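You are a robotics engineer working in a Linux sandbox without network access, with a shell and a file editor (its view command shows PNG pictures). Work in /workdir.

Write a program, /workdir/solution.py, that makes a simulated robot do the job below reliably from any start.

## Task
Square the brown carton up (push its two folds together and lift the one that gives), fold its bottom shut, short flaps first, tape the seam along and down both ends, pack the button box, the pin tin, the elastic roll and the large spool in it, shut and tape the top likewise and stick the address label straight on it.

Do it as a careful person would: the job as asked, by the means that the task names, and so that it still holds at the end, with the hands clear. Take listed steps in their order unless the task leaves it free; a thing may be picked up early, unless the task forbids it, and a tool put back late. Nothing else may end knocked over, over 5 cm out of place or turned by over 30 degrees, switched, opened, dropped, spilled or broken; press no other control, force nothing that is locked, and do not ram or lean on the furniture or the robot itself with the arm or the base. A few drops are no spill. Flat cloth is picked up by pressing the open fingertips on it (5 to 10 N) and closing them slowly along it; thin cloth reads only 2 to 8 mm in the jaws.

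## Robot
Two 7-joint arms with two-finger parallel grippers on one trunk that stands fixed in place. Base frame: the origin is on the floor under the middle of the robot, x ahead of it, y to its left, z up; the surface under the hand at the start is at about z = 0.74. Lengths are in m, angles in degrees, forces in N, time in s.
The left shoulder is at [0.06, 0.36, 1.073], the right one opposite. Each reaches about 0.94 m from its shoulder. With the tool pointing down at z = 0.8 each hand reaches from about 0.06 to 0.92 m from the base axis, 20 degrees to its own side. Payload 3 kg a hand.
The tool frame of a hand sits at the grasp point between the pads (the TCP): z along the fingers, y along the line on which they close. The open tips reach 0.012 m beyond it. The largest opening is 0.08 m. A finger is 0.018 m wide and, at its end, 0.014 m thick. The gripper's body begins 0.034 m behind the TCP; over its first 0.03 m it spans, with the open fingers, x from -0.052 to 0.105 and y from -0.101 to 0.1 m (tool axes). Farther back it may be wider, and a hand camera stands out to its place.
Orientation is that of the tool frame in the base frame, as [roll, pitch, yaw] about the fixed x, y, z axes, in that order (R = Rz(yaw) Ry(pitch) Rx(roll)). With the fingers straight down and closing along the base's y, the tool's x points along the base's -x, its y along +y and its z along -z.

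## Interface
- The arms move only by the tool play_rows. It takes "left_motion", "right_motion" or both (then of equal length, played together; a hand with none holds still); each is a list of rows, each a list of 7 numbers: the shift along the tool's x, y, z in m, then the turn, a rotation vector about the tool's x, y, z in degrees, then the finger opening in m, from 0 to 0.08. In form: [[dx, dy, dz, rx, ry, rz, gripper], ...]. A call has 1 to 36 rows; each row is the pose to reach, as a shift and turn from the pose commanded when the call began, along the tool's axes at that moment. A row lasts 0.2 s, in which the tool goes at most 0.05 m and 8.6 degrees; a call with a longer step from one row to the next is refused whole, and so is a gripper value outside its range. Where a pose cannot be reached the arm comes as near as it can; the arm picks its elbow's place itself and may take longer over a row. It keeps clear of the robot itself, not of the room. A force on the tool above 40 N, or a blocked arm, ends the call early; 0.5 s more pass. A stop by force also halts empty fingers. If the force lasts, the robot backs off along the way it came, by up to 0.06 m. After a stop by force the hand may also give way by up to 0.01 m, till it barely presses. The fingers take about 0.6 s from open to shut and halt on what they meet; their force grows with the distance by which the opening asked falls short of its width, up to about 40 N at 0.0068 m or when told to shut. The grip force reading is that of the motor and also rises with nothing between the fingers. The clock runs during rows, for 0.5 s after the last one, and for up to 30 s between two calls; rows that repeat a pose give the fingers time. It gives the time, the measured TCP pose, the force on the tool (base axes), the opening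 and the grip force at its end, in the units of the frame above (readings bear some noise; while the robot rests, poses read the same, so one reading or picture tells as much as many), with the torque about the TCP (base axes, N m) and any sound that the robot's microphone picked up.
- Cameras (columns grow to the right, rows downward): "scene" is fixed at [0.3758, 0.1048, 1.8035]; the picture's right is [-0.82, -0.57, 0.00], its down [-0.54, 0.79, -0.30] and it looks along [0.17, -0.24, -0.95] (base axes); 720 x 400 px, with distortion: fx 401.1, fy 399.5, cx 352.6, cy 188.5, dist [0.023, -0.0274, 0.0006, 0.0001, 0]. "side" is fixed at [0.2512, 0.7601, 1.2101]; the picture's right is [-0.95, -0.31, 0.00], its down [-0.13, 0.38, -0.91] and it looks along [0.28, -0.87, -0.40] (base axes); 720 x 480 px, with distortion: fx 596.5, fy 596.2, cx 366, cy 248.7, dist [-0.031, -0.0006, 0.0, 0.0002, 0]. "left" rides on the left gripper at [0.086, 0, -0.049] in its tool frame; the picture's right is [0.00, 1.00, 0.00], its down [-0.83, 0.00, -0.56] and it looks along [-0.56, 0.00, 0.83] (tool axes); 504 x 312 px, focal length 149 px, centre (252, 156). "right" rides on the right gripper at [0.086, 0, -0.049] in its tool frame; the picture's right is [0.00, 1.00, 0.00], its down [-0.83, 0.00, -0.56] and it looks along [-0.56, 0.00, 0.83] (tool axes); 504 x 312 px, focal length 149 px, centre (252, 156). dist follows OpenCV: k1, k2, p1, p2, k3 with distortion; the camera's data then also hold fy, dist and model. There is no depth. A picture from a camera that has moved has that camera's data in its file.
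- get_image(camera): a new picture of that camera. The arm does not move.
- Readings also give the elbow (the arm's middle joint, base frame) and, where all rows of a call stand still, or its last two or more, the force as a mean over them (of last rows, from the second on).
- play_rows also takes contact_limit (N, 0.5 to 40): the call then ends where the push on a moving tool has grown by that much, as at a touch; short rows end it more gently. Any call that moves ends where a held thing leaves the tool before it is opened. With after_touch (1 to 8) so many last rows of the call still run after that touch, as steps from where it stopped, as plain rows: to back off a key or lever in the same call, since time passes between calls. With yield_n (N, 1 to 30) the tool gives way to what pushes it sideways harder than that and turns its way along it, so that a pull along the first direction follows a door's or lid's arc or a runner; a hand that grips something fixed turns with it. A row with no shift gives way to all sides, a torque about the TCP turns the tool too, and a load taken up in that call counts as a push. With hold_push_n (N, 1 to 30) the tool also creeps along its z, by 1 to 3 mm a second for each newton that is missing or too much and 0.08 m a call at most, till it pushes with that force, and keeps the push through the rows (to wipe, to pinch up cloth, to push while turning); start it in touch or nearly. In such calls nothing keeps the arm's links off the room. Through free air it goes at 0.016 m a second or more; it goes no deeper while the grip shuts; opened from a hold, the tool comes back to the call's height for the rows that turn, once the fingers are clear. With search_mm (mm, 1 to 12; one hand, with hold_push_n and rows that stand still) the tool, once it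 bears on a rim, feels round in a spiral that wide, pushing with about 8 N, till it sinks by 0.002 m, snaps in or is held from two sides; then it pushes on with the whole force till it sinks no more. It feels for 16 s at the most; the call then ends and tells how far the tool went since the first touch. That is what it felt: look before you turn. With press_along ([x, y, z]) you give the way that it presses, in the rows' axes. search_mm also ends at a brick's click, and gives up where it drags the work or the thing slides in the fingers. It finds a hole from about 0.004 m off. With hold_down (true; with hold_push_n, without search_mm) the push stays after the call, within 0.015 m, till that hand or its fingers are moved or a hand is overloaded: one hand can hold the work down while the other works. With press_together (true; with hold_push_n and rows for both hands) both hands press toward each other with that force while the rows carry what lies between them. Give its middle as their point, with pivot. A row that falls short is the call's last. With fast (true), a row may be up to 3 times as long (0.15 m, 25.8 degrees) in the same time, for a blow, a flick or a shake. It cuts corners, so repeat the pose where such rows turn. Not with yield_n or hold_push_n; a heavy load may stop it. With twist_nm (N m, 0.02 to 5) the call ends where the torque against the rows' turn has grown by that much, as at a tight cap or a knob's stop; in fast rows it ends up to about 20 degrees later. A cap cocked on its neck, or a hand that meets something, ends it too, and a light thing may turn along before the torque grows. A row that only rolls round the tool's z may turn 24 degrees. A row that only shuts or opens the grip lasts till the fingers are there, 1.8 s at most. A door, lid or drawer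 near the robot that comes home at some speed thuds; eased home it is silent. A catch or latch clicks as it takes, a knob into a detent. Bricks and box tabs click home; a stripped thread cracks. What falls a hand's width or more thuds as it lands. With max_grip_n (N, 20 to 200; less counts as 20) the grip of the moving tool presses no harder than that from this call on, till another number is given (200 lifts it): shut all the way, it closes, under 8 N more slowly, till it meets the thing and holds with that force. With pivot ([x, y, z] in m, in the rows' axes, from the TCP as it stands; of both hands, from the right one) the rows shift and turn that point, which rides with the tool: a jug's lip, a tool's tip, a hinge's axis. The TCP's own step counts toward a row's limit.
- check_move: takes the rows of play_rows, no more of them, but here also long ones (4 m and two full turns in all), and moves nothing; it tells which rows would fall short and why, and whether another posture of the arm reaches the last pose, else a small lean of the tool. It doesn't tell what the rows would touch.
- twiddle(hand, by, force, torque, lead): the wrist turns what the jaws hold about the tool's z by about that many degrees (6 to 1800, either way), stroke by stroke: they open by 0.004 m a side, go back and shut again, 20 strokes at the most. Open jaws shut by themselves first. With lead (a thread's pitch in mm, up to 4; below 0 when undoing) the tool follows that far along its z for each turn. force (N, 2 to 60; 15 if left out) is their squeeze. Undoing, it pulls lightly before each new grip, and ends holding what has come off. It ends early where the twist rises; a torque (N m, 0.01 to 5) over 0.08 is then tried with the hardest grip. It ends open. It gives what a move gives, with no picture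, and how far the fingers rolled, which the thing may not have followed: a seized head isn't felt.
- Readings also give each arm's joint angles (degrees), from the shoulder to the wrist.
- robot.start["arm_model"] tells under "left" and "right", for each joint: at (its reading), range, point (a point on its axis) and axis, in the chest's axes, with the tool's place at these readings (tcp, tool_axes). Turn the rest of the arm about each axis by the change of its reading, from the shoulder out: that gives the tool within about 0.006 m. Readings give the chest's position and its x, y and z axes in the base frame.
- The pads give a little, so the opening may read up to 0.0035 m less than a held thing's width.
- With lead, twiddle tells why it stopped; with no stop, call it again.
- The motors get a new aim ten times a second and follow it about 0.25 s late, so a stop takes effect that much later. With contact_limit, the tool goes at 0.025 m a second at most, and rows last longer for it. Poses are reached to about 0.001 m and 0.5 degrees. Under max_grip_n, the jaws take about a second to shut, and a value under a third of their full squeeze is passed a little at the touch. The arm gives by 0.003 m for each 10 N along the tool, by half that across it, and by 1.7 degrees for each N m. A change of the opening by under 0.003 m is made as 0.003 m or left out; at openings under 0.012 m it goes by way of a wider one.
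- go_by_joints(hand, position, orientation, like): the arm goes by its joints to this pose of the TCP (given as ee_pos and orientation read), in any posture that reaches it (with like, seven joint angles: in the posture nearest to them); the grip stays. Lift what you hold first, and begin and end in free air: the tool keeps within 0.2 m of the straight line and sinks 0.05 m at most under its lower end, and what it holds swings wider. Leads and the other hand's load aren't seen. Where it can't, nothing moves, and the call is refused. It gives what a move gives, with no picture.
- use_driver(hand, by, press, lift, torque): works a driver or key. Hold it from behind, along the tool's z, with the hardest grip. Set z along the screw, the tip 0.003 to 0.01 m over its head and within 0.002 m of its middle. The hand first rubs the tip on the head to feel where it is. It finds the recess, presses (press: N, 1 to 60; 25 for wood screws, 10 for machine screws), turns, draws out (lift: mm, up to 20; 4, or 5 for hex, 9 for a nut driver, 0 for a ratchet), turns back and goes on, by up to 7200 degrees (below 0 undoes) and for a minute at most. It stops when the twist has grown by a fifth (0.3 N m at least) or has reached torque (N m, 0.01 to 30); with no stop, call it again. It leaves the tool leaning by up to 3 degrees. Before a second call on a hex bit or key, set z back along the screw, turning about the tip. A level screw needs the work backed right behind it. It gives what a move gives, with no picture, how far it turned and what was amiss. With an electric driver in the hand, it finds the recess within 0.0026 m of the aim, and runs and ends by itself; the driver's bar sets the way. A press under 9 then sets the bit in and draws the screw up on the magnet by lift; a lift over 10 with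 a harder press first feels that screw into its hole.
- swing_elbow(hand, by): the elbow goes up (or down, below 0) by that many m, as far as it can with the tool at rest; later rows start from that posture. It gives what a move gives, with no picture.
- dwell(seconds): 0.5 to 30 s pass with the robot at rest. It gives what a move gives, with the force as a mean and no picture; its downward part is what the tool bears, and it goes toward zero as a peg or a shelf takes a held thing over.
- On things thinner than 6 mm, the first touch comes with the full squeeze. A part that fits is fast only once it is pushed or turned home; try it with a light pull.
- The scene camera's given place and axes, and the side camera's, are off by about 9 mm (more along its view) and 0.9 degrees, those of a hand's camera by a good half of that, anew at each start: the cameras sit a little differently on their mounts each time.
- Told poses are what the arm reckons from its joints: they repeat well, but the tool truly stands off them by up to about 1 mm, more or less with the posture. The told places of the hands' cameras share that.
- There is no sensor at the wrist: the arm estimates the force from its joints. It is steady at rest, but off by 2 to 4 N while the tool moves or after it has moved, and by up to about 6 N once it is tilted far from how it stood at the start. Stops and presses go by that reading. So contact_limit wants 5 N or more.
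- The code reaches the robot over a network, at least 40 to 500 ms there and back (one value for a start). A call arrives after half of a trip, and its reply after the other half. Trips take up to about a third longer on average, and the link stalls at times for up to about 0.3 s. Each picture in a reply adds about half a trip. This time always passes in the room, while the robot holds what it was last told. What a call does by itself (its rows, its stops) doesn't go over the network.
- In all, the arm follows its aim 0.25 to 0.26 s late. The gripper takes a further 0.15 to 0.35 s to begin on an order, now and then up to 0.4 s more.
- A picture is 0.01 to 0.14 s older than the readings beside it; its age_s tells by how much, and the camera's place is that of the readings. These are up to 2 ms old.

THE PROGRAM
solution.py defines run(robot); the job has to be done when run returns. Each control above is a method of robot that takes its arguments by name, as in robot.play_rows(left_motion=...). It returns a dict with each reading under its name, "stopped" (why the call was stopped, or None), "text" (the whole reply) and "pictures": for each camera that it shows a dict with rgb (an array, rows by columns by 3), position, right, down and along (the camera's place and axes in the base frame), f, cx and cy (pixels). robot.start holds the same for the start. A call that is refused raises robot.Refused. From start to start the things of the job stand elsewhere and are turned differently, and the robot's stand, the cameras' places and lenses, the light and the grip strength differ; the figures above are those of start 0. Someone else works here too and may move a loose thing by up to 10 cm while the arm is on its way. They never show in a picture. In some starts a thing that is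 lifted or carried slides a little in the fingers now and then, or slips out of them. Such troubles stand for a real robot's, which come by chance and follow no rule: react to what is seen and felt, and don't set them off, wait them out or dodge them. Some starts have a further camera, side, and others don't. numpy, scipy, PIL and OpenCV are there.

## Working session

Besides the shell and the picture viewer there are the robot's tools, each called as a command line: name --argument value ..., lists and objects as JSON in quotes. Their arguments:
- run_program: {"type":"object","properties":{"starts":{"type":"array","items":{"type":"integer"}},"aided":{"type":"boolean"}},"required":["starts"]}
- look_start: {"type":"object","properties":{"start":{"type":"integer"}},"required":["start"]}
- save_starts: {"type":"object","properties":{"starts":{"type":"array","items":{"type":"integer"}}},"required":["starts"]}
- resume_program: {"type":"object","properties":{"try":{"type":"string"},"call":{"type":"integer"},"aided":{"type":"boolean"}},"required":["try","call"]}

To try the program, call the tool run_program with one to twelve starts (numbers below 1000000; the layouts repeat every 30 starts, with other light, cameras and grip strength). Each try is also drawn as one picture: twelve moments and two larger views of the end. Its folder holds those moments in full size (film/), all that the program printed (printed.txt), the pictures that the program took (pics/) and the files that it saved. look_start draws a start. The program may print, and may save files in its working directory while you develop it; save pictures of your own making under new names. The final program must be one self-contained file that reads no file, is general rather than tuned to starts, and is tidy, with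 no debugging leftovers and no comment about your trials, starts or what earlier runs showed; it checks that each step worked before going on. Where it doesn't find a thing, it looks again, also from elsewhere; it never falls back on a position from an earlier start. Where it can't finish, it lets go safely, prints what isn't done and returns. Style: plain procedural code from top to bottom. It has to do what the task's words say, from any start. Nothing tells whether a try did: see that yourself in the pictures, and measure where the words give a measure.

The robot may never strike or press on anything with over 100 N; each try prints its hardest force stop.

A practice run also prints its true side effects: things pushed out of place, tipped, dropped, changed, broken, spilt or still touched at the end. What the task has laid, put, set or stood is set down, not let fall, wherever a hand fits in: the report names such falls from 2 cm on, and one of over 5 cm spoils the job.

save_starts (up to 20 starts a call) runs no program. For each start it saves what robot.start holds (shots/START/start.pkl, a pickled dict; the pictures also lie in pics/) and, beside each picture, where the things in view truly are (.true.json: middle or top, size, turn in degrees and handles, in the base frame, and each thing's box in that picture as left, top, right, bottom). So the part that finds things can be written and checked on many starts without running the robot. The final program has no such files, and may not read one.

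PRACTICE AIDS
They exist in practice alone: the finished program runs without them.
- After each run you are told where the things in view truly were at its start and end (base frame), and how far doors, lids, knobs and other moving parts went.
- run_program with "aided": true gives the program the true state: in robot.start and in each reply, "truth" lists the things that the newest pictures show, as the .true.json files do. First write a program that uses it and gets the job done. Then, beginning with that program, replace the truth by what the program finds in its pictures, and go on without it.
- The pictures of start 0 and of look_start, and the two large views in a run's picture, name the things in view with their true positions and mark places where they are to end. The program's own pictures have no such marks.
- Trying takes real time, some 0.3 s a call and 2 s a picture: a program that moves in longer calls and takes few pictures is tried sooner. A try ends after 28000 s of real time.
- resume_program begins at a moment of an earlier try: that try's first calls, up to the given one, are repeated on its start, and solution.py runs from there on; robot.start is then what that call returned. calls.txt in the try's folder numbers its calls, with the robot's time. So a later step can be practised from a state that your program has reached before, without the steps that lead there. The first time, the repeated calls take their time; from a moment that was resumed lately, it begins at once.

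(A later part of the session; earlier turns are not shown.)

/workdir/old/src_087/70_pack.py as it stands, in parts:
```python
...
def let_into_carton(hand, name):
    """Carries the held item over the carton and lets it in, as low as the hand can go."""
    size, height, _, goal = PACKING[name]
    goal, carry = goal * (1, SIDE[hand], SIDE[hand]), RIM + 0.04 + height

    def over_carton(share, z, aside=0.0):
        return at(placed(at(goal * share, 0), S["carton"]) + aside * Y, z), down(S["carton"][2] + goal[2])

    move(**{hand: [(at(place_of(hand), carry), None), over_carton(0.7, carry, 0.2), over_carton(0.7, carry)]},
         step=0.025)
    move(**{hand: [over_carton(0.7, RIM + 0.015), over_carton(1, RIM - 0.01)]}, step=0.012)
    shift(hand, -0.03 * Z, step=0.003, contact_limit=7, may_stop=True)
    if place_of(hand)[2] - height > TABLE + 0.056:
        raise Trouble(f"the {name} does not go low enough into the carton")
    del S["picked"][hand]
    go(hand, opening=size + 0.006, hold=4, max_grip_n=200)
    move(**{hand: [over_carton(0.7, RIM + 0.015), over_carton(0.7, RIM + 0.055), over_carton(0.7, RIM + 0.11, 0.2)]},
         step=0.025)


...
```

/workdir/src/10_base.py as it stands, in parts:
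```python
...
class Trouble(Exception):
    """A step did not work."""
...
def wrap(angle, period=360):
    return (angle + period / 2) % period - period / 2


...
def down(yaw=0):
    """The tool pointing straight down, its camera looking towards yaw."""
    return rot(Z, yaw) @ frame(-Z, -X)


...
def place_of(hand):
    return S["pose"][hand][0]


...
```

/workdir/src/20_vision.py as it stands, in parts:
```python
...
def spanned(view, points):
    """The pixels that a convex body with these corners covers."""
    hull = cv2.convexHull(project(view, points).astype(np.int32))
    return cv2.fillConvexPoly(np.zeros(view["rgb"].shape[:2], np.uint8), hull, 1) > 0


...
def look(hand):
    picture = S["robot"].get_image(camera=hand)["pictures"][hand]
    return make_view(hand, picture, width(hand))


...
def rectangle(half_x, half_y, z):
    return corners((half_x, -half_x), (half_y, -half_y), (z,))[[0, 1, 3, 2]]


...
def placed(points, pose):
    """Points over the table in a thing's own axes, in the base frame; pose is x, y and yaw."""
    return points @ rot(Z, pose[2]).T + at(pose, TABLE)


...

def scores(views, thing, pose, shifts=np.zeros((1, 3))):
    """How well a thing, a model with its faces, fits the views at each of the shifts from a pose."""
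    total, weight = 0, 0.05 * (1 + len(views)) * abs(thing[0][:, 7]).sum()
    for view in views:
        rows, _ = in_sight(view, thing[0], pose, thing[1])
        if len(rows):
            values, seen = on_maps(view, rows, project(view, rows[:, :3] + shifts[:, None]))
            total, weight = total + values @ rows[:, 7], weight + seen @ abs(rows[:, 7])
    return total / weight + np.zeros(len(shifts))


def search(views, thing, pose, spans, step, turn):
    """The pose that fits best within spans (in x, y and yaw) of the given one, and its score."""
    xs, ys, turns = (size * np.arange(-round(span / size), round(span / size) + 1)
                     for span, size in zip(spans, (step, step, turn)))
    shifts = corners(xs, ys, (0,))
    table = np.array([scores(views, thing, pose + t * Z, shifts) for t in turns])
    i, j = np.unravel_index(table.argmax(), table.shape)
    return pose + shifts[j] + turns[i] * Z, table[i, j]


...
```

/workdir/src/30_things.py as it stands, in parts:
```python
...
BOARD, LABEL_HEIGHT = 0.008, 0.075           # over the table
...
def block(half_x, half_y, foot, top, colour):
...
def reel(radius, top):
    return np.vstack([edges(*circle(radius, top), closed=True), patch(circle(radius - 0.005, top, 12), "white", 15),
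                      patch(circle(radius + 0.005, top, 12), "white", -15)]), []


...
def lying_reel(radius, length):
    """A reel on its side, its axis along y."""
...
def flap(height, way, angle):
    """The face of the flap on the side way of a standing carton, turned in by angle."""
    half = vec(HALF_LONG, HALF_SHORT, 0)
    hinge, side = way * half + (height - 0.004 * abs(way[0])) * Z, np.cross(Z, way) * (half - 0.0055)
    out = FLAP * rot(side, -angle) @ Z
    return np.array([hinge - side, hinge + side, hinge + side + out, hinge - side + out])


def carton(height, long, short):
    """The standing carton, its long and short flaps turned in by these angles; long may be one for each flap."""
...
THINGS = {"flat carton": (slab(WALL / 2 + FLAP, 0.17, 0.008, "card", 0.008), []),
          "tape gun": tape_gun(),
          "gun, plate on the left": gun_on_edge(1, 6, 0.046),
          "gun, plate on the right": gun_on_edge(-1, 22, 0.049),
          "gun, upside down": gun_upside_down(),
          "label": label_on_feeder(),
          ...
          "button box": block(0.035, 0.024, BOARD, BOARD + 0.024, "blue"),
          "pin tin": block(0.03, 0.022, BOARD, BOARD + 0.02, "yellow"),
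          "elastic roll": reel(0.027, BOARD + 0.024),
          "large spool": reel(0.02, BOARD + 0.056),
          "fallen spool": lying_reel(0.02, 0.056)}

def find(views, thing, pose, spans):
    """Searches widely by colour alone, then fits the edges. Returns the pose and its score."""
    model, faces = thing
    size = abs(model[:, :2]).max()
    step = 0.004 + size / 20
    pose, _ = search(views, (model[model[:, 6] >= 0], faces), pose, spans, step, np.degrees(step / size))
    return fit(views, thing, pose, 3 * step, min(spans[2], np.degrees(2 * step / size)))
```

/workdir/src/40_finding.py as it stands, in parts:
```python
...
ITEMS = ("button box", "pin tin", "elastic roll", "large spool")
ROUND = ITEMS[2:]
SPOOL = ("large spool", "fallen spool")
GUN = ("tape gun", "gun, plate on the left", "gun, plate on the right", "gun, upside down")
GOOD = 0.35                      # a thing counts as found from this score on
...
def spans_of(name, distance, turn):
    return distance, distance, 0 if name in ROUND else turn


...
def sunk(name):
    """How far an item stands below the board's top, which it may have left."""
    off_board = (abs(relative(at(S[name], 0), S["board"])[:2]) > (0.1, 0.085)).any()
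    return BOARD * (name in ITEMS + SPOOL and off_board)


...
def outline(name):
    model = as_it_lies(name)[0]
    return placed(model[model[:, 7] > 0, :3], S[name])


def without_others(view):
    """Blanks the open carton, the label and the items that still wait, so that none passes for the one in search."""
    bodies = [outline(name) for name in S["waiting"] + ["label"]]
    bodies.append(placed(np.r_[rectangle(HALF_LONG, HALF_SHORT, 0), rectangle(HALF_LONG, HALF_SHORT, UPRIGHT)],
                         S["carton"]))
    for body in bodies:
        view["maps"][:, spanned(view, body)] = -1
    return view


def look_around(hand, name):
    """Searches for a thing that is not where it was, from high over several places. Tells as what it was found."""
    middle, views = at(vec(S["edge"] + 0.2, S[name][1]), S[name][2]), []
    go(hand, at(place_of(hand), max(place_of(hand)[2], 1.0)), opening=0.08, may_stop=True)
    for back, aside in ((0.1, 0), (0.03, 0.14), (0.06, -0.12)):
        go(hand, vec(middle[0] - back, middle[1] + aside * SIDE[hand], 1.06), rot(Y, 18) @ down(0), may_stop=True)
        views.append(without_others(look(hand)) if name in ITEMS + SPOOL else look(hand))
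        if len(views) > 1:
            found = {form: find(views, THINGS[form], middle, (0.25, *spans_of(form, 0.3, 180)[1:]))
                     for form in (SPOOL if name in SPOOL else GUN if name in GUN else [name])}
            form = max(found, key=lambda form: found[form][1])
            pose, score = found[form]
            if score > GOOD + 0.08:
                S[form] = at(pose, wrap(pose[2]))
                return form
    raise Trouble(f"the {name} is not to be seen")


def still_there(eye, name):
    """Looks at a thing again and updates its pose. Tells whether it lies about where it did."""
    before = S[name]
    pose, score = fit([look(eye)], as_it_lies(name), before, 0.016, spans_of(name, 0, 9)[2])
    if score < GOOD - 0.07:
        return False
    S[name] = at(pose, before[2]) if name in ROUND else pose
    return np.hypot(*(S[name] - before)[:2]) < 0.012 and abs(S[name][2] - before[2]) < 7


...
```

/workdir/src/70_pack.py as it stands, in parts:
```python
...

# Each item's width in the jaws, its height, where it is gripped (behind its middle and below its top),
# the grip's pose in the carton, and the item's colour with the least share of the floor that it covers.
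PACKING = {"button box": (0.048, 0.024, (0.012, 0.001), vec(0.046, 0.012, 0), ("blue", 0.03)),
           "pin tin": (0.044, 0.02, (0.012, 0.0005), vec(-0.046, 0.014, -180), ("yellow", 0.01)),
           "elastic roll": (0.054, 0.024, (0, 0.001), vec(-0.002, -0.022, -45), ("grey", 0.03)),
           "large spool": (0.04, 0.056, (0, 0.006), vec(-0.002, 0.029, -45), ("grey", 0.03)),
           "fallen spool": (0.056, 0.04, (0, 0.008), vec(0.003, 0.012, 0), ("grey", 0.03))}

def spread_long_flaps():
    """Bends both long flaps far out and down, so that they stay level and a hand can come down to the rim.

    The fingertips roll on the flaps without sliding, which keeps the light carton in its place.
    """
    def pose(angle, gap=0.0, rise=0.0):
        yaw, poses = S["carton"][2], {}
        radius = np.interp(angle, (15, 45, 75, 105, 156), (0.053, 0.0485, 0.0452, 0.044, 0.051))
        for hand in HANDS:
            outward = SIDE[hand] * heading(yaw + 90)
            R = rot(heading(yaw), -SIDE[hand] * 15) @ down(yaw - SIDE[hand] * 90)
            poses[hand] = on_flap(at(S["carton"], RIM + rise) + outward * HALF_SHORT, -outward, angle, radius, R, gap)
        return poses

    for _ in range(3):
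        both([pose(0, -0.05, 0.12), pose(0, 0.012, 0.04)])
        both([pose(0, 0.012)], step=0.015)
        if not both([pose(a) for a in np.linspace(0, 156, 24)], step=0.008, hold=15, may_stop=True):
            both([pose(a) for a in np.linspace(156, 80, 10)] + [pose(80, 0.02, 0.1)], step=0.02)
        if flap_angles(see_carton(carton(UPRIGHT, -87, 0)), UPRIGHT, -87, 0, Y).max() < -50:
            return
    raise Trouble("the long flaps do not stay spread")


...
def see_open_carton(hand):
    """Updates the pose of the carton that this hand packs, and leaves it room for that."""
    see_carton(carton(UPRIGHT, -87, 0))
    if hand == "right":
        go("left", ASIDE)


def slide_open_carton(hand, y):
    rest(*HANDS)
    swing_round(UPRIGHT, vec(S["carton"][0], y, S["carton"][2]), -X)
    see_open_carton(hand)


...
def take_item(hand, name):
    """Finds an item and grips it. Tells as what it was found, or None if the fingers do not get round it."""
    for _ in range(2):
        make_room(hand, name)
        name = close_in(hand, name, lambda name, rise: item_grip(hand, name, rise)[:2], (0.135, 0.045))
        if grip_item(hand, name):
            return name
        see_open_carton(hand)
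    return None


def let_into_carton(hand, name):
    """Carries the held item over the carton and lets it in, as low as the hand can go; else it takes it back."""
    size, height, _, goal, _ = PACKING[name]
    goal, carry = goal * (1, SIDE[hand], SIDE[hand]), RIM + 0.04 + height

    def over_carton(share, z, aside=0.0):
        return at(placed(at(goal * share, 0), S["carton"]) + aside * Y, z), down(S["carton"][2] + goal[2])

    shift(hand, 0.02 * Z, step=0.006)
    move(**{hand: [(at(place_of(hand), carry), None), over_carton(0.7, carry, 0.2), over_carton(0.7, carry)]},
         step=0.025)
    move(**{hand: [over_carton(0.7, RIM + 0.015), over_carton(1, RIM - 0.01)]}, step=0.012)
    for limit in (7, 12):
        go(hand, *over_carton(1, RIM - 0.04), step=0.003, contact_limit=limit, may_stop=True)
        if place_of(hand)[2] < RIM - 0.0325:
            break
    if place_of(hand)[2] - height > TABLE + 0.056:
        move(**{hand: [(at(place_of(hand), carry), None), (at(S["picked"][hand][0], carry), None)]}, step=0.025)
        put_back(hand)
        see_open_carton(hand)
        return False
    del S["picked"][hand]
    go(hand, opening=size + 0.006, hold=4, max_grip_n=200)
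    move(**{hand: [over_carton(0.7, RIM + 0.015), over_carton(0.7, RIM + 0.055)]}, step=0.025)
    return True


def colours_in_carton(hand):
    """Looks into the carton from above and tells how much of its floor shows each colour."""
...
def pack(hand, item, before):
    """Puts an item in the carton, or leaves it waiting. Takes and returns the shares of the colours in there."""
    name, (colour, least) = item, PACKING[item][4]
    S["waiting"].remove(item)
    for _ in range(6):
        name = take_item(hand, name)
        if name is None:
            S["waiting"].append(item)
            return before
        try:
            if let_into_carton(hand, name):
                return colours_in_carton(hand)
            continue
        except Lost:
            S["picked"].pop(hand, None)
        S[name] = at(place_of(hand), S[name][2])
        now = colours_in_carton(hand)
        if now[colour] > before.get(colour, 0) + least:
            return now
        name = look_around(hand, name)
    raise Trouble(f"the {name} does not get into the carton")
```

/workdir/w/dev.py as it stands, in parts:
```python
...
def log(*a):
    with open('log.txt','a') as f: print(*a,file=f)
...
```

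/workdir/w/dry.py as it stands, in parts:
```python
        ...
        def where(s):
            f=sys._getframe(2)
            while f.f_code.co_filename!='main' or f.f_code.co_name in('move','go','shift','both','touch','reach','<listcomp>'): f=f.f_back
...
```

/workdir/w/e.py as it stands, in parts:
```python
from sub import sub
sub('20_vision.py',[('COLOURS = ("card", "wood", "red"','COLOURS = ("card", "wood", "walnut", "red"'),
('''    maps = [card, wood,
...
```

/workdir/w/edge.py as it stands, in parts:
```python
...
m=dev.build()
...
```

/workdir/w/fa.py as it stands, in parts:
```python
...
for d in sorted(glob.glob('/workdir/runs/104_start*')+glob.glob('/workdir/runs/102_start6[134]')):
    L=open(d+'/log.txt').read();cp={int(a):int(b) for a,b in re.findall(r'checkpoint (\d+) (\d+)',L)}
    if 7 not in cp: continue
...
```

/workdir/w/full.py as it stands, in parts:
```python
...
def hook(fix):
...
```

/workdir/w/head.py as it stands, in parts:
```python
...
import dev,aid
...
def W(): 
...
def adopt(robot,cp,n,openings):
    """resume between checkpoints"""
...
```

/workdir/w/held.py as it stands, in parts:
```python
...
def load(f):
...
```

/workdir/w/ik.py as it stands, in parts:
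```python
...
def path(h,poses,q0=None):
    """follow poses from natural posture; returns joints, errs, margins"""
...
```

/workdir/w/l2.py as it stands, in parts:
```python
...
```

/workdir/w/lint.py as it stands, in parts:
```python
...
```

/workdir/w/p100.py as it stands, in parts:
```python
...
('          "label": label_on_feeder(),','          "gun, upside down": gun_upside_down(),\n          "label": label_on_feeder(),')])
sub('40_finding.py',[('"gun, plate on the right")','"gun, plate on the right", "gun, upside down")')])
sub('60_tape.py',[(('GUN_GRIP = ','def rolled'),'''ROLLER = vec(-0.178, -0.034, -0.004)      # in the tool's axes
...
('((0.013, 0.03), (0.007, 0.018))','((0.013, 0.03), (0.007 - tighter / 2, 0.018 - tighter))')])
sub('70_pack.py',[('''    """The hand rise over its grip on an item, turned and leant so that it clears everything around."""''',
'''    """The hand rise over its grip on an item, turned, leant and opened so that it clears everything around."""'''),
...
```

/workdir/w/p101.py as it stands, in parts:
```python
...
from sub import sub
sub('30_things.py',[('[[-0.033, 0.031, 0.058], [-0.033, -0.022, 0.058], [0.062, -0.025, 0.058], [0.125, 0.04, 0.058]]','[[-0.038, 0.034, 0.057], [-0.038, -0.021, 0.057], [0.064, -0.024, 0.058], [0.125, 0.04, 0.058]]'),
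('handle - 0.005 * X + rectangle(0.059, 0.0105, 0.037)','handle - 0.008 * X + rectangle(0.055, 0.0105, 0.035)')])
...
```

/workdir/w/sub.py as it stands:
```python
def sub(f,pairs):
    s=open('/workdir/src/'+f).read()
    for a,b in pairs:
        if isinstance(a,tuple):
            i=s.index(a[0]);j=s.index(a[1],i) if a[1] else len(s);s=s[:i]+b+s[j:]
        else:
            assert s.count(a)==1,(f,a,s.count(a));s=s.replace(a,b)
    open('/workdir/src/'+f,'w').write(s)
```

```bash
cd /workdir; python - <<'E'
import sys;sys.path.insert(0,'w')
from sub import sub
sub('30_things.py',[('''          "pin tin": block(0.03, 0.022, BOARD, BOARD + 0.02, "yellow"),
          "elastic roll": reel(0.027, BOARD + 0.024),
''','''          "box on its edge": block(0.035, 0.012, BOARD, BOARD + 0.048, "blue"),
          "box on its end": block(0.024, 0.012, BOARD, BOARD + 0.07, "blue"),
          "pin tin": block(0.03, 0.022, BOARD, BOARD + 0.02, "yellow"),
          "tin on its edge": block(0.03, 0.01, BOARD, BOARD + 0.044, "yellow"),
          "tin on its end": block(0.022, 0.01, BOARD, BOARD + 0.06, "yellow"),
          "elastic roll": reel(0.027, BOARD + 0.024),
          "roll on its rim": lying_reel(0.027, 0.024),
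''')])
sub('40_finding.py',[(('SPOOL = (','GOOD = '),'''
# The ways in which each thing that is carried may come to lie.
FORMS = (("button box", "box on its edge", "box on its end"), ("pin tin", "tin on its edge", "tin on its end"),
         ("elastic roll", "roll on its rim"), ("large spool", "fallen spool"),
         ("tape gun", "gun, plate on the left", "gun, plate on the right", "gun, upside down"))
'''),
('(name in ITEMS + SPOOL and off_board)','(name in PACKING and off_board)'),
(('def without_others(view):','def still_there'),'''def without_others(view):
    """Blanks the open carton, the label and the items that still wait, so that none passes for the one in search."""
    for name in S["waiting"] + ["label"]:
        view["maps"][:, spanned(view, outline(name))] = -1
    for face in carton(UPRIGHT, -87, 0)[1]:
        view["free"][spanned(view, placed(face, S["carton"]))] = 0
    return view


def look_around(hand, name):
    """Searches for a thing that is not where it was, from high over several places. Tells as what it was found."""
    middle, views = at(vec(S["edge"] + 0.2, S[name][1]), S[name][2]), []
    forms = next((forms for forms in FORMS if name in forms), [name])
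    go(hand, at(place_of(hand), max(place_of(hand)[2], 1.0)), opening=0.08, may_stop=True)
    for back, aside, z in ((0.1, 0, 1.06), (0.03, 0.14, 1.06), (0.06, -0.12, 1.06), (0.12, 0.17, 0.98)):
        go(hand, vec(middle[0] - back, middle[1] + aside * SIDE[hand], z), rot(Y, 18) @ down(0), may_stop=True)
        views.append(without_others(look(hand)) if name in PACKING else look(hand))
        if len(views) > 1:
            found = {form: find(views, THINGS[form], middle, (0.25, *spans_of(form, 0.3, 180)[1:])) for form in forms}
            form = max(found, key=lambda form: found[form][1])
            pose, score = found[form]
            if score > (GOOD + 0.08 if len(views) < 4 else GOOD - 0.05):
                S[form] = at(pose, wrap(pose[2]))
                return form
    raise Trouble(f"the {name} is not to be seen")


''')])
sub('70_pack.py',[(('PACKING = {','def spread_long'),'''PACKING = {"button box": (0.048, 0.024, (0.012, 0.001), vec(0.046, 0.012, 0)),
           "box on its edge": (0.024, 0.048, (0.012, 0.008), vec(0.046, 0.012, 0)),
           "box on its end": (0.024, 0.07, (0.005, 0.012), vec(0.046, 0.012, 0)),
           "pin tin": (0.044, 0.02, (0.012, 0.0005), vec(-0.046, 0.014, -180)),
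           "tin on its edge": (0.02, 0.044, (0.012, 0.008), vec(-0.046, 0.014, -180)),
           "tin on its end": (0.02, 0.06, (0.005, 0.012), vec(-0.046, 0.014, -180)),
           "elastic roll": (0.054, 0.024, (0, 0.001), vec(-0.002, -0.022, -45)),
           "roll on its rim": (0.024, 0.054, (0, 0.018), vec(-0.002, -0.022, 0)),
           "large spool": (0.04, 0.056, (0, 0.006), vec(-0.002, 0.029, -45)),
           "fallen spool": (0.056, 0.04, (0, 0.008), vec(0.003, 0.012, 0))}

# Each item's colour, and the least share of the carton's floor that it covers.
SHOWS = {"button box": ("blue", 0.03), "pin tin": ("yellow", 0.01), "elastic roll": ("grey", 0.03),
         "large spool": ("grey", 0.03)}


'''),
('''gripped (behind its middle and below its top),
# the grip's pose in the carton, and the item's colour with the least share of the floor that it covers.''','''gripped (behind its middle and below its top),
# and the grip's pose in the carton.'''),
('size, height, _, goal, _ = PACKING[name]','size, height, _, goal = PACKING[name]'),
('item, PACKING[item][4]','item, SHOWS[item]')])
E
python w/lint.py | tail -1; cat > w/la.py <<'E'
from held import *
import sys,pickle,itertools
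TN={'box':'button box','tin':'pin tin','roll':'elastic roll','spool':'large spool'}
for d in sorted(glob.glob(sys.argv[1])):
    fs=sorted(glob.glob(d+'/p*_look_around.png'))
    L=open(d+'/log.txt').read().split('\n')
    groups=[]
    for f in fs:
        n=int(re.search(r'p(\d+)_',f.split('/')[-1])[1])
        if groups and n-groups[-1][-1][0]<=2: groups[-1].append((n,f))
        else: groups.append([(n,f)])
    for g in groups:
        i=max(k for k,l in enumerate(L) if l.startswith('#%d '%(g[-1][0]-1)))
        nm=re.search(r'FIT (.*?) find',' '.join(L[i:i+3]))
        if not nm or nm[1] not in m.PACKING: continue
        forms=next(f for f in m.FORMS if nm[1] in f);name=forms[0]
        cp=pickle.load(open(d+'/cp_6.pkl','rb'));V=[];T={}
        for n,f in g:
            v,dd=load(f);T.update(dd['truth'])
            for k,x in cp.items(): m.S.setdefault(k,x)
            if 'label' not in dd['state']: m.S.update({k:x for k,x in cp.items() if k not in dd['state']});m.S['waiting']=[x for x in m.ITEMS[m.ITEMS.index(name)+1:]]
            V.append(m.without_others(v))
        t=T.get(name,{}).get('centre',[0,0,0]);mid=m.vec(m.S['edge']+0.2,t[1]+0.03,0)
        for k in range(2,len(V)+1):
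            o=[]
            for form in forms:
                p,s=m.find(V[:k],m.THINGS[form],mid,(0.25,*m.spans_of(form,0.3,180)[1:]));o.append('%s %.2f (%d)'%(form.split()[-1],s,1000*np.hypot(*(p[:2]-t[:2]))))
            print(d[14:].replace('_start','.'),g[0][0],k,'z',t[2],' | '.join(o),flush=True)
E
cd w; timeout 550 python la.py '/workdir/runs/10[2-6]_*'
```

```text
[] 1910 lines
102.61 254 2 z 0.76 roll 0.82 (1) | rim 0.49 (245)
102.63 234 2 z 0.758 tin 0.62 (1) | edge 0.25 (386) | end 0.45 (387)
102.64 243 2 z 0.758 tin 0.39 (333) | edge 0.38 (313) | end 0.49 (300)
102.64 243 3 z 0.758 tin 0.59 (1) | edge 0.43 (308) | end 0.44 (305)
102.71 374 2 z 0.758 tin 0.53 (289) | edge 0.49 (255) | end 0.50 (300)
102.72 256 2 z 0.76 roll 0.83 (0) | rim 0.53 (269)
102.77 261 2 z 0.76 roll 0.82 (1) | rim 0.20 (353)
104.102 230 2 z 0.76 box 0.77 (1) | edge 0.44 (223) | end 0.43 (218)
104.103 256 2 z 0.776 spool 0.85 (0) | spool 0.64 (244)
104.48 253 2 z 0.758 tin 0.42 (425) | edge 0.46 (372) | end 0.25 (354)
104.48 253 3 z 0.758 tin 0.61 (1) | edge 0.39 (11) | end 0.41 (395)
104.48 266 2 z 0.758 tin 0.73 (0) | edge 0.47 (316) | end 0.27 (296)
104.48 285 2 z 0.75 tin 0.57 (104) | edge 0.52 (378) | end 0.53 (353)
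104.48 285 3 z 0.75 tin 0.47 (260) | edge 0.38 (246) | end 0.39 (261)
105.116 233 2 z 0.75 tin 0.47 (136) | edge 0.26 (234) | end 0.49 (103)
105.116 285 2 z 0.76 roll 0.84 (1) | rim 0.51 (4)
105.48 206 2 z 0.76 box 0.74 (1) | edge 0.42 (293) | end 0.51 (271)
106.116 221 2 z 0.76 box 0.51 (227) | edge 0.49 (230) | end 0.51 (183)
106.125 205 2 z 0.76 box 0.74 (1) | edge 0.37 (272) | end 0.48 (266)
106.130 228 2 z 0.762 tin 0.57 (227) | edge 0.57 (223) | end 0.49 (187)
106.130 228 3 z 0.762 tin 0.45 (228) | edge 0.52 (224) | end 0.50 (214)
106.132 271 2 z 0.776 spool 0.82 (0) | spool 0.45 (219)
106.134 228 2 z 0.76 box 0.29 (220) | edge 0.42 (239) | end 0.48 (195)
106.134 228 3 z 0.76 box 0.38 (277) | edge 0.40 (239) | end 0.43 (300)
106.88 258 2 z 0.776 spool 0.82 (1) | spool 0.51 (234)
```

```bash
cd /workdir; python - <<'E'
import sys;sys.path.insert(0,'w')
from sub import sub
sub('40_finding.py',[(('def without_others(view):','def still_there'),'''def without_others(view):
    """Blanks the open carton, the label and the items that still wait, so that none passes for the one in search."""
    bodies = [outline(name) for name in S["waiting"] + ["label"]]
    bodies.append(placed(np.r_[rectangle(HALF_LONG, HALF_SHORT, 0), rectangle(HALF_LONG, HALF_SHORT, UPRIGHT)],
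                         S["carton"]))
    for body in bodies:
        view["maps"][:, spanned(view, body)] = -1
    return view


def look_around(hand, name):
    """Searches for a thing that is not where it was, from high over several places. Tells as what it was found.

    The last two places lie well to the hand's own side and see under the carton's spread flap.
    """
    middle, views = at(vec(S["edge"] + 0.2, S[name][1]), S[name][2]), []
    forms = next((forms for forms in FORMS if name in forms), [name])
    go(hand, at(place_of(hand), max(place_of(hand)[2], 1.0)), opening=0.08, may_stop=True)
    for back, aside, z, used, enough in ((0.1, 0, 1.06, 0, 1), (0.03, 0.14, 1.06, 2, 0.08), (0.06, -0.12, 1.06, 3, 0.08),
                                         (0.13, 0.15, 0.98, 0, 1), (0.0, 0.17, 0.98, 2, -0.03)):
        go(hand, vec(middle[0] - back, middle[1] + aside * SIDE[hand], z), rot(Y, 18) @ down(0), may_stop=True)
        views.append(without_others(look(hand)) if name in PACKING else look(hand))
        if used:
            found = {form: find(views[-used:], THINGS[form], middle, (0.25, *spans_of(form, 0.3, 180)[1:]))
                     for form in forms}
            form = max(found, key=lambda form: found[form][1])
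            pose, score = found[form]
            if score > GOOD + enough:
                S[form] = at(pose, wrap(pose[2]))
                return form
    raise Trouble(f"the {name} is not to be seen")


''')])
s=open('w/la.py').read()
s=s.replace("for k in range(2,len(V)+1):","for k in list(range(2,len(V)+1))+[-1]:").replace("V[:k]","V[:k] if k>0 else V[1:2]")
open('w/la.py','w').write(s)
E
cd w; timeout 550 python la.py '/workdir/runs/10[2-6]_*' | grep -v "^102.[67][12]\|spool\|^106.125\|^104.102" 
```

```text
102.63 234 2 z 0.758 tin 0.62 (1) | edge 0.25 (386) | end 0.45 (387)
102.63 234 -1 z 0.758 tin 0.45 (232) | edge 0.48 (208) | end 0.18 (373)
102.64 243 2 z 0.758 tin 0.39 (333) | edge 0.47 (311) | end 0.47 (312)
102.64 243 3 z 0.758 tin 0.59 (1) | edge 0.34 (15) | end 0.34 (19)
102.64 243 -1 z 0.758 tin 0.20 (156) | edge 0.49 (139) | end 0.53 (299)
102.77 261 2 z 0.76 roll 0.82 (1) | rim 0.20 (353)
102.77 261 -1 z 0.76 roll 0.79 (1) | rim 0.54 (211)
104.48 253 2 z 0.758 tin 0.42 (425) | edge 0.46 (372) | end 0.25 (354)
104.48 253 3 z 0.758 tin 0.61 (1) | edge 0.39 (11) | end 0.41 (395)
104.48 253 -1 z 0.758 tin 0.36 (264) | edge 0.41 (223) | end 0.52 (384)
104.48 266 2 z 0.758 tin 0.73 (0) | edge 0.47 (316) | end 0.27 (296)
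104.48 266 -1 z 0.758 tin 0.70 (0) | edge 0.05 (193) | end 0.26 (168)
104.48 285 2 z 0.75 tin 0.43 (394) | edge 0.52 (378) | end 0.53 (353)
104.48 285 3 z 0.75 tin 0.45 (1) | edge 0.39 (478) | end 0.49 (413)
104.48 285 -1 z 0.75 tin 0.38 (391) | edge 0.44 (253) | end 0.43 (234)
105.116 233 2 z 0.75 tin 0.55 (2) | edge 0.36 (408) | end 0.34 (391)
105.116 233 -1 z 0.75 tin 0.44 (264) | edge 0.44 (253) | end 0.46 (232)
105.116 285 2 z 0.76 roll 0.84 (1) | rim 0.51 (4)
105.116 285 -1 z 0.76 roll 0.82 (1) | rim 0.58 (234)
105.48 206 2 z 0.76 box 0.74 (1) | edge 0.42 (293) | end 0.51 (271)
105.48 206 -1 z 0.76 box 0.75 (1) | edge -0.01 (162) | end 0.06 (148)
106.116 221 2 z 0.76 box 0.40 (405) | edge 0.45 (386) | end 0.51 (360)
106.116 221 -1 z 0.76 box 0.42 (239) | edge 0.37 (216) | end 0.20 (183)
106.130 228 2 z 0.762 tin 0.43 (429) | edge 0.48 (405) | end 0.52 (378)
106.130 228 3 z 0.762 tin 0.15 (419) | edge 0.09 (390) | end 0.20 (15)
106.130 228 -1 z 0.762 tin 0.40 (274) | edge 0.37 (238) | end 0.72 (13)
106.134 228 2 z 0.76 box 0.40 (370) | edge 0.43 (265) | end 0.48 (244)
106.134 228 3 z 0.76 box 0.66 (1) | edge 0.35 (4) | end 0.43 (300)
106.134 228 -1 z 0.76 box 0.34 (168) | edge 0.40 (148) | end 0.42 (124)
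```

```bash
cd /workdir; python - <<'E'
import sys;sys.path.insert(0,'w')
from sub import sub
sub('40_finding.py',[('def look_around(hand, name):','''def find_anywhere(views, form, middle):
    """A thing's pose and score; it scores no better than its own colours show, so that a half hidden place does not."""
    model, faces = THINGS[form]
    pose, score = find(views, THINGS[form], middle, (0.25, *spans_of(form, 0.3, 180)[1:]))
    return pose, min(score, scores(views, (model[(model[:, 6] >= 0) & (model[:, 7] > 0)], faces), pose)[0] + 0.15)


def look_around(hand, name):'''),
('''            found = {form: find(views[-used:], THINGS[form], middle, (0.25, *spans_of(form, 0.3, 180)[1:]))
                     for form in forms}
''','''            found = {form: find_anywhere(views[-used:], form, middle) for form in forms}
''')])
s=open('w/la.py').read()
s=s.replace("p,s=m.find(V[:k] if k>0 else V[1:2],m.THINGS[form],mid,(0.25,*m.spans_of(form,0.3,180)[1:]))","p,s=m.find_anywhere(V[:k] if k>0 else V[1:2],form,mid)")
s=s.replace("if not nm or nm[1] not in m.PACKING: continue","if not nm or not any(nm[1] in f for f in m.FORMS): continue").replace("V.append(m.without_others(v))","V.append(m.without_others(v) if name in m.PACKING else v)").replace("cp=pickle.load(open(d+'/cp_6.pkl','rb'))","cp=pickle.load(open(sorted(glob.glob(d+'/cp_[1-6].pkl'))[-1],'rb')) if glob.glob(d+'/cp_[1-6].pkl') else {}").replace("m.S['waiting']=[x for x in m.ITEMS[m.ITEMS.index(name)+1:]]","m.S['waiting']=list(m.ITEMS[(m.ITEMS+(name,)).index(name)+1:])").replace("T.get(name,{})","T.get(name,T.get('red tape gun',{}))").replace("+[-1]","+[-1]*(d[-3:]=='130')")
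open('w/la.py','w').write(s)
E
cd w; timeout 570 python la.py '/workdir/runs/10[2-6]_*'
```

```text
102.61 254 2 z 0.76 roll 0.82 (1) | rim 0.52 (0)
102.63 234 2 z 0.758 tin 0.53 (1) | edge -0.55 (386) | end -0.05 (387)
102.64 243 2 z 0.758 tin -0.14 (333) | edge 0.15 (311) | end 0.15 (312)
102.64 243 3 z 0.758 tin 0.46 (1) | edge 0.34 (15) | end 0.34 (19)
102.66 164 2 z 0.789 gun 0.38 (315) | left 0.31 (189) | right 0.64 (3) | down 0.43 (369)
102.71 374 2 z 0.758 tin 0.15 (343) | edge -0.16 (306) | end 0.15 (300)
102.72 256 2 z 0.76 roll 0.83 (0) | rim 0.53 (4)
102.77 261 2 z 0.76 roll 0.82 (1) | rim 0.20 (353)
104.102 230 2 z 0.76 box 0.77 (1) | edge 0.15 (385) | end 0.15 (353)
104.103 256 2 z 0.776 spool 0.85 (0) | spool 0.49 (3)
104.48 127 2 z 0.769 gun 0.73 (0) | left 0.38 (127) | right 0.21 (217) | down -0.05 (230)
104.48 253 2 z 0.758 tin 0.06 (425) | edge 0.15 (372) | end -0.47 (354)
104.48 253 3 z 0.758 tin 0.43 (1) | edge 0.35 (11) | end -0.11 (395)
104.48 266 2 z 0.758 tin 0.73 (0) | edge 0.15 (316) | end -0.47 (296)
104.48 285 2 z 0.75 tin 0.12 (394) | edge 0.15 (378) | end 0.14 (353)
104.48 285 3 z 0.75 tin 0.09 (1) | edge 0.15 (478) | end 0.15 (413)
105.111 121 2 z 0.769 gun 0.81 (0) | left 0.31 (246) | right 0.22 (299) | down 0.36 (300)
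105.116 233 2 z 0.75 tin 0.25 (2) | edge -0.43 (408) | end -0.38 (391)
105.116 285 2 z 0.76 roll 0.84 (1) | rim 0.51 (4)
105.48 206 2 z 0.76 box 0.74 (1) | edge 0.15 (293) | end 0.14 (271)
106.116 221 2 z 0.76 box 0.15 (405) | edge 0.15 (386) | end 0.15 (360)
106.125 205 2 z 0.76 box 0.74 (1) | edge 0.15 (319) | end 0.10 (320)
106.130 228 2 z 0.762 tin 0.15 (429) | edge 0.15 (405) | end 0.15 (378)
106.130 228 3 z 0.762 tin -0.72 (419) | edge -0.73 (390) | end -0.18 (15)
106.130 228 -1 z 0.762 tin 0.15 (274) | edge -0.35 (238) | end 0.72 (13)
106.132 271 2 z 0.776 spool 0.82 (0) | spool 0.52 (1)
106.134 228 2 z 0.76 box 0.15 (370) | edge 0.15 (265) | end 0.15 (244)
106.134 228 3 z 0.76 box 0.46 (1) | edge 0.35 (4) | end 0.14 (300)
106.88 258 2 z 0.776 spool 0.82 (1) | spool 0.15 (317)
```

```bash
cd /workdir; python - <<'E'
import sys;sys.path.insert(0,'w')
from sub import sub
sub('40_finding.py',[(('def find_anywhere','def look_around'),'''def find_anywhere(views, form, middle):
    """A thing's pose and score. A place where no view shows the thing's own colours scores nothing."""
    model, faces = THINGS[form]
    pose, score = find(views, THINGS[form], middle, (0.25, *spans_of(form, 0.3, 180)[1:]))
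    colours = model[(model[:, 6] >= 0) & (model[:, 7] > 0)], faces
    return pose, score * any(scores([view], colours, pose)[0] > 0.25 for view in views)


''')])
E
python w/l2.py 106.116 212 232 | cut -c1-140 | grep -v "rest\|reach"; cd w; timeout 570 python la.py '/workdir/runs/10[2-6]_*' | grep "tin\|gun\|box"
```

```text
#215 close_in:955 L[.482 .067 .906] F[-1 -1 1] w8.1
  FIT button box still_there [.495 .068 4.562] s=.60 err=.6,1.8,-.4°
#217 close_in:955 L[.482 .067 .817] F[-1 0 1] w8.1
  FIT button box still_there [.52 .082 4.102] s=.76 err=.5,1.1,.1°
#219 look_around:925 L[.482 .068 1. ] F[0 0 0] w8.1
#220 look_around:927 L[.489 .083 1.06 ] F[-2 -2 2] w8.1
#222 look_around:927 L[.56 .223 1.06 ] F[-1 -1 2] w8.1
  FIT button box find [ .52  .082 184.11 ] s=.62 err=.4,.7,.1°
#225 close_in:955 L[.532 .082 .906] F[0 0 0] w8.1
  FIT button box still_there [ .52   .083 -175.578] s=.61 err=-.3,1.6,.4°
#227 close_in:955 L[.532 .083 .816] F[0 0 1] w8.1
  FIT button box still_there [ .52   .082 -175.603] s=.59 err=-.2,1.3,.4°
#229 grip_item:1572 L[.531 .083 .801] F[0 0 1] w68.0
#230 grip_item:1573 L[.532 .083 .77 ] F[0 -2 1] w68.0
#231 grip_item:1574 L[.532 .083 .771] F[0 -2 0] w46.7/18
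#232 let_into_carton:1602 L[.531 .083 .79 ] F[0 0 0] w46.7/18
102.63 234 2 z 0.758 tin 0.62 (1) | edge 0.00 (386) | end 0.00 (387)
102.64 243 2 z 0.758 tin 0.00 (333) | edge 0.00 (311) | end 0.00 (312)
102.64 243 3 z 0.758 tin 0.59 (1) | edge 0.34 (15) | end 0.34 (19)
102.66 164 2 z 0.789 gun 0.38 (315) | left 0.31 (189) | right 0.64 (3) | down 0.43 (369)
102.71 374 2 z 0.758 tin 0.00 (343) | edge 0.00 (306) | end 0.00 (300)
104.102 230 2 z 0.76 box 0.77 (1) | edge 0.00 (385) | end 0.00 (353)
104.48 127 2 z 0.769 gun 0.73 (0) | left 0.38 (127) | right 0.00 (217) | down 0.00 (230)
104.48 253 2 z 0.758 tin 0.00 (425) | edge 0.00 (372) | end 0.00 (354)
104.48 253 3 z 0.758 tin 0.61 (1) | edge 0.39 (11) | end 0.00 (395)
104.48 266 2 z 0.758 tin 0.73 (0) | edge 0.00 (316) | end 0.00 (296)
104.48 285 2 z 0.75 tin 0.00 (394) | edge 0.00 (378) | end 0.00 (353)
104.48 285 3 z 0.75 tin 0.45 (1) | edge 0.00 (478) | end 0.00 (413)
105.111 121 2 z 0.769 gun 0.81 (0) | left 0.31 (246) | right 0.00 (299) | down 0.36 (300)
105.116 233 2 z 0.75 tin 0.00 (2) | edge 0.00 (408) | end 0.00 (391)
105.48 206 2 z 0.76 box 0.74 (1) | edge 0.00 (293) | end 0.00 (271)
106.116 221 2 z 0.76 box 0.00 (405) | edge 0.00 (386) | end 0.00 (360)
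106.125 205 2 z 0.76 box 0.74 (1) | edge 0.00 (319) | end 0.00 (320)
106.130 228 2 z 0.762 tin 0.00 (429) | edge 0.00 (405) | end 0.00 (378)
106.130 228 3 z 0.762 tin 0.00 (419) | edge 0.00 (390) | end 0.20 (15)
106.130 228 -1 z 0.762 tin 0.00 (274) | edge 0.00 (238) | end 0.72 (13)
106.134 228 2 z 0.76 box 0.00 (370) | edge 0.00 (265) | end 0.00 (244)
106.134 228 3 z 0.76 box 0.66 (1) | edge 0.35 (4) | end 0.00 (300)
```

```bash
cd /workdir; python - <<'E'
import sys;sys.path.insert(0,'w')
from sub import sub
sub('20_vision.py',[('''def scores(views, thing, pose, shifts=np.zeros((1, 3))):
    """How well a thing, a model with its faces, fits the views at each of the shifts from a pose."""
    total, weight = 0, 0.05 * (1''','''def scores(views, thing, pose, shifts=np.zeros((1, 3)), doubt=0.05):
    """How well a thing, a model with its faces, fits the views at each of the shifts from a pose.

    The greater the doubt, the less a place counts of which little is in sight.
    """
    total, weight = 0, doubt * (1'''),
('def search(views, thing, pose, spans, step, turn):','def search(views, thing, pose, spans, step, turn, doubt=0.05):'),
('scores(views, thing, pose + t * Z, shifts) for t','scores(views, thing, pose + t * Z, shifts, doubt) for t')])
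sub('30_things.py',[('def find(views, thing, pose, spans):','def find(views, thing, pose, spans, doubt=0.05):'),
('np.degrees(step / size))\n','np.degrees(step / size), doubt)\n')])
sub('40_finding.py',[('*spans_of(form, 0.3, 180)[1:]))\n    colours','*spans_of(form, 0.3, 180)[1:]), doubt=1)\n    colours'),('pose)[0] > 0.25 for view','pose)[0] > 0.03 for view')])
E
python w/lint.py | tail -1; cd w; timeout 570 python la.py '/workdir/runs/10[2-6]_*'
```

```text
[949] 1926 lines
102.61 254 2 z 0.76 roll 0.82 (1) | rim 0.52 (0)
102.63 234 2 z 0.758 tin 0.62 (1) | edge 0.43 (13) | end 0.40 (23)
102.64 243 2 z 0.758 tin 0.50 (1) | edge 0.00 (16) | end 0.39 (18)
102.64 243 3 z 0.758 tin 0.59 (1) | edge 0.34 (15) | end 0.34 (19)
102.66 164 2 z 0.789 gun 0.38 (315) | left 0.00 (136) | right 0.64 (3) | down 0.43 (369)
102.71 374 2 z 0.758 tin 0.67 (2) | edge 0.47 (15) | end 0.43 (16)
102.72 256 2 z 0.76 roll 0.83 (0) | rim 0.53 (4)
102.77 261 2 z 0.76 roll 0.82 (1) | rim 0.53 (3)
104.102 230 2 z 0.76 box 0.77 (1) | edge 0.45 (10) | end 0.51 (9)
104.103 256 2 z 0.776 spool 0.85 (0) | spool 0.49 (3)
104.48 127 2 z 0.769 gun 0.73 (0) | left 0.38 (127) | right 0.24 (217) | down 0.00 (230)
104.48 253 2 z 0.758 tin 0.56 (1) | edge 0.36 (7) | end 0.00 (355)
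104.48 253 3 z 0.758 tin 0.61 (1) | edge 0.39 (11) | end 0.28 (11)
104.48 266 2 z 0.758 tin 0.73 (0) | edge 0.55 (9) | end 0.58 (11)
104.48 285 2 z 0.75 tin 0.53 (1) | edge 0.28 (13) | end 0.29 (3)
104.48 285 3 z 0.75 tin 0.45 (1) | edge 0.42 (4) | end 0.42 (11)
105.111 121 2 z 0.769 gun 0.81 (0) | left 0.31 (246) | right 0.24 (299) | down 0.00 (271)
105.116 233 2 z 0.75 tin 0.55 (2) | edge 0.42 (13) | end 0.54 (15)
105.116 285 2 z 0.76 roll 0.84 (1) | rim 0.51 (4)
105.48 206 2 z 0.76 box 0.74 (1) | edge 0.49 (11) | end 0.55 (12)
106.116 221 2 z 0.76 box 0.62 (0) | edge 0.41 (6) | end 0.53 (13)
106.125 205 2 z 0.76 box 0.74 (1) | edge 0.49 (11) | end 0.50 (10)
106.130 228 2 z 0.762 tin 0.00 (427) | edge 0.29 (4) | end 0.31 (16)
106.130 228 3 z 0.762 tin 0.00 (419) | edge 0.19 (4) | end 0.20 (15)
106.130 228 -1 z 0.762 tin 0.00 (5) | edge 0.62 (5) | end 0.72 (13)
106.132 271 2 z 0.776 spool 0.82 (0) | spool 0.52 (1)
106.134 228 2 z 0.76 box 0.61 (1) | edge 0.41 (13) | end 0.48 (12)
106.134 228 3 z 0.76 box 0.66 (1) | edge 0.35 (4) | end 0.00 (34)
106.88 258 2 z 0.776 spool 0.82 (1) | spool 0.54 (4)
```

```bash
cd /workdir; python - <<'E'
import sys;sys.path.insert(0,'w')
from sub import sub
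sub('40_finding.py',[(('def find_anywhere','def still_there'),'''def find_any_form(views, name, middle, span, enough):
    """Finds in which way a thing lies, and where. A place where no view shows its own colours does not count."""
    forms = next((forms for forms in FORMS if name in forms), [name])
    found = {}
    for form in forms:
        model, faces = THINGS[form]
        pose, score = find(views, THINGS[form], middle, (min(span, 0.25), *spans_of(form, span, 180)[1:]), doubt=1)
        colours = model[(model[:, 6] >= 0) & (model[:, 7] > 0)], faces
        if score > enough and any(scores([view], colours, pose)[0] > 0.03 for view in views):
            found[form] = score + 0.04 * (form == forms[0]), pose
    if not found:
        return None
    form = max(found, key=lambda form: found[form][0])
    S[form] = at(found[form][1], wrap(found[form][1][2]))
    return form


def look_around(hand, name):
    """Searches for a thing that is not where it was, from high over several places. Tells as what it was found."""
    def view_from(back, aside, z=1.06):
        go(hand, vec(middle[0] - back, middle[1] + aside * SIDE[hand], z), rot(Y, 18) @ down(0), may_stop=True)
        return without_others(look(hand)) if name in PACKING else look(hand)

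    middle = at(vec(S["edge"] + 0.2, S[name][1]), S[name][2])
    go(hand, at(place_of(hand), max(place_of(hand)[2], 1.0)), opening=0.08, may_stop=True)
    views = [view_from(0.1, 0), view_from(0.03, 0.14)]
    form = (find_any_form(views, name, middle, 0.3, GOOD + 0.08)
            or find_any_form(views + [view_from(0.06, -0.12)], name, middle, 0.3, GOOD + 0.08))
    if not form:
        # From low and well to its own side, the hand sees under the carton's spread flap.
        form = find_any_form([view_from(0.13, 0.15, 0.98), view_from(0, 0.17, 0.98)], name, middle, 0.3, GOOD)
    if not form:
        raise Trouble(f"the {name} is not to be seen")
    return form


''')])
sub('70_pack.py',[('''            return name
        see_open_carton(hand)''','''            return name
        name = find_any_form([look(hand)], name, S[name], 0.04, GOOD) or name
        see_open_carton(hand)''')])
E
python w/lint.py | tail -1; cat > solution.py <<'E'
import sys;sys.path.insert(0,'/workdir/w');import full,head
from head import *
def run(robot):
    spy=head.adopt(robot,'106_start130/cp_6.pkl',220,(0.0,0.08));full.hook(False)
    S['waiting']=['elastic roll','large spool'];hand='left';name='pin tin'
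    try:
        S[name]=at(place_of(hand),S[name][2]);now=colours_in_carton(hand);name=look_around(hand,name);print(name,S[name])
        name=take_item(hand,name);print(name);print(let_into_carton(hand,name));sh=colours_in_carton(hand)
        for n in ITEMS[2:]: sh=pack(hand,n,sh)
        slide_open_carton(hand,-0.168)
    except Trouble as e: print('TROUBLE',e)
E
```

```text
[] 1933 lines
```

resume_program --try "106_start130" --call 220 --aided true

```text
start 130: the program ran to its end; ended at 554 s after 49 calls; force stops 0; side effects: np pins was dropped, not set down; button box was let fall 4 cm into its place; pin tin was let fall 6 cm into its place; picture: runs/107_start130/film.png
truly, at the start (base frame, m): brown carton middle [0.548, -0.129, 0.742], turned -68.0 degrees; button box middle [0.445, 0.289, 0.76], turned -103.0 degrees; brown carton inside top [0.506, -0.145, 0.813], turned -68.0 degrees; pin tin middle [0.416, 0.189, 0.758], turned -111.0 degrees; elastic roll middle [0.53, 0.265, 0.76], turned -106.0 degrees; large spool middle [0.501, 0.165, 0.776], turned -106.0 degrees; address label middle [0.703, 0.114, 0.815], turned -78.0 degrees; notions board middle [0.473, 0.227, 0.744], turned -106.0 degrees; brown carton left wall middle [0.537, -0.101, 0.748], turned to 2.0 degrees (shut 90.0, open 0.0); brown carton back wall middle [0.6, -0.259, 0.751], turned to 178.0 degrees (shut 90.0, open 0.0); brown carton left top flap middle [0.613, -0.07, 0.748], turned to 0.0 degrees (shut 90.0, open 0.0); brown carton front top flap middle [0.628, -0.097, 0.742], turned to 0.0 degrees (shut 90.0, open 0.0); brown carton back top flap middle [0.68, -0.226, 0.751], turned to 0.0 degrees (shut 90.0, open 0.0); brown carton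 left bottom flap middle [0.46, -0.131, 0.748], turned to 0.0 degrees (shut 90.0, open 0.0); brown carton front bottom flap middle [0.468, -0.161, 0.742], turned to 0.0 degrees (shut 90.0, open 0.0); brown carton back bottom flap middle [0.519, -0.291, 0.751], turned to 0.0 degrees (shut 90.0, open 0.0)
truly, at the end (base frame, m): brown carton middle [0.46, -0.191, 0.792], turned 0.0 degrees; button box middle [0.519, -0.25, 0.759], turned 1.0 degrees; brown carton inside top [0.46, -0.263, 0.748], turned 0.0 degrees; pin tin middle [0.408, -0.096, 0.75], turned -134.0 degrees; elastic roll middle [0.53, 0.265, 0.76], turned -106.0 degrees; large spool middle [0.501, 0.165, 0.776], turned -106.0 degrees; address label middle [0.703, 0.114, 0.815], turned -78.0 degrees; brown carton front top flap middle [0.459, -0.155, 0.844], turned to -88.7 degrees (shut 90.0, open 0.0); brown carton left top flap middle [0.36, -0.264, 0.875], turned to 0.2 degrees (shut 90.0, open 0.0); brown carton front bottom flap middle [0.46, -0.227, 0.742], turned to 90.2 degrees (shut 90.0, open 0.0); brown carton left wall middle [0.359, -0.264, 0.793], turned to 89.2 degrees (shut 90.0, open 0.0); brown carton left bottom flap middle [0.395, -0.263, 0.746], turned to 89.9 degrees (shut 90.0, open 0.0); brown carton right top flap middle [0.563, -0.262, 0.875], turned to -0.0 degrees (shut 90.0, open 0.0); brown carton right wall middle [0.563, -0.262, 0.793], turned to 89.2 degrees (shut 90.0, open 0.0); brown carton right bottom flap middle [0.527, -0.263, 0.746], turned to 89.9 degrees (shut 90.0, open 0.0); notions board middle [0.473, 0.227, 0.744], turned -106.0 degrees
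truly, parts that move: brown carton left wall turns from 90 (shut) to 0 (open) degrees: 2 at the start, 2 to 135 on the way, 89.2 at the end; brown carton back wall turns from 90 (shut) to 0 (open) degrees: 178 at the start, 45 to 178 on the way, 90.8 at the end; brown carton left top flap turns from 90 (shut) to 0 (open) degrees: 0 at the start, 0 to 0.2 on the way, 0.2 at the end; brown carton front top flap turns from 90 (shut) to 0 (open) degrees: 0 at the start, -153 to 1.2 on the way, -88.7 at the end; brown carton back top flap turns from 90 (shut) to 0 (open) degrees: 0 at the start, -150.5 to 3.2 on the way, -87 at the end; brown carton left bottom flap turns from 90 (shut) to 0 (open) degrees: 0 at the start, 0 to 149.4 on the way, 89.9 at the end; brown carton front bottom flap turns from 90 (shut) to 0 (open) degrees: 0 at the start, 0 to 90.3 on the way, 90.2 at the end; brown carton back bottom flap turns from 90 (shut) to 0 (open) degrees: 0 at the start, -0.3 to 90.3 on the way, 89.9 at the end
tin on its end [ 0.4141 -0.0166  3.7182]
tin on its edge
TROUBLE stopped in row 5 (left hand): the held thing left the tool; the commanded pose is now the measured one
```

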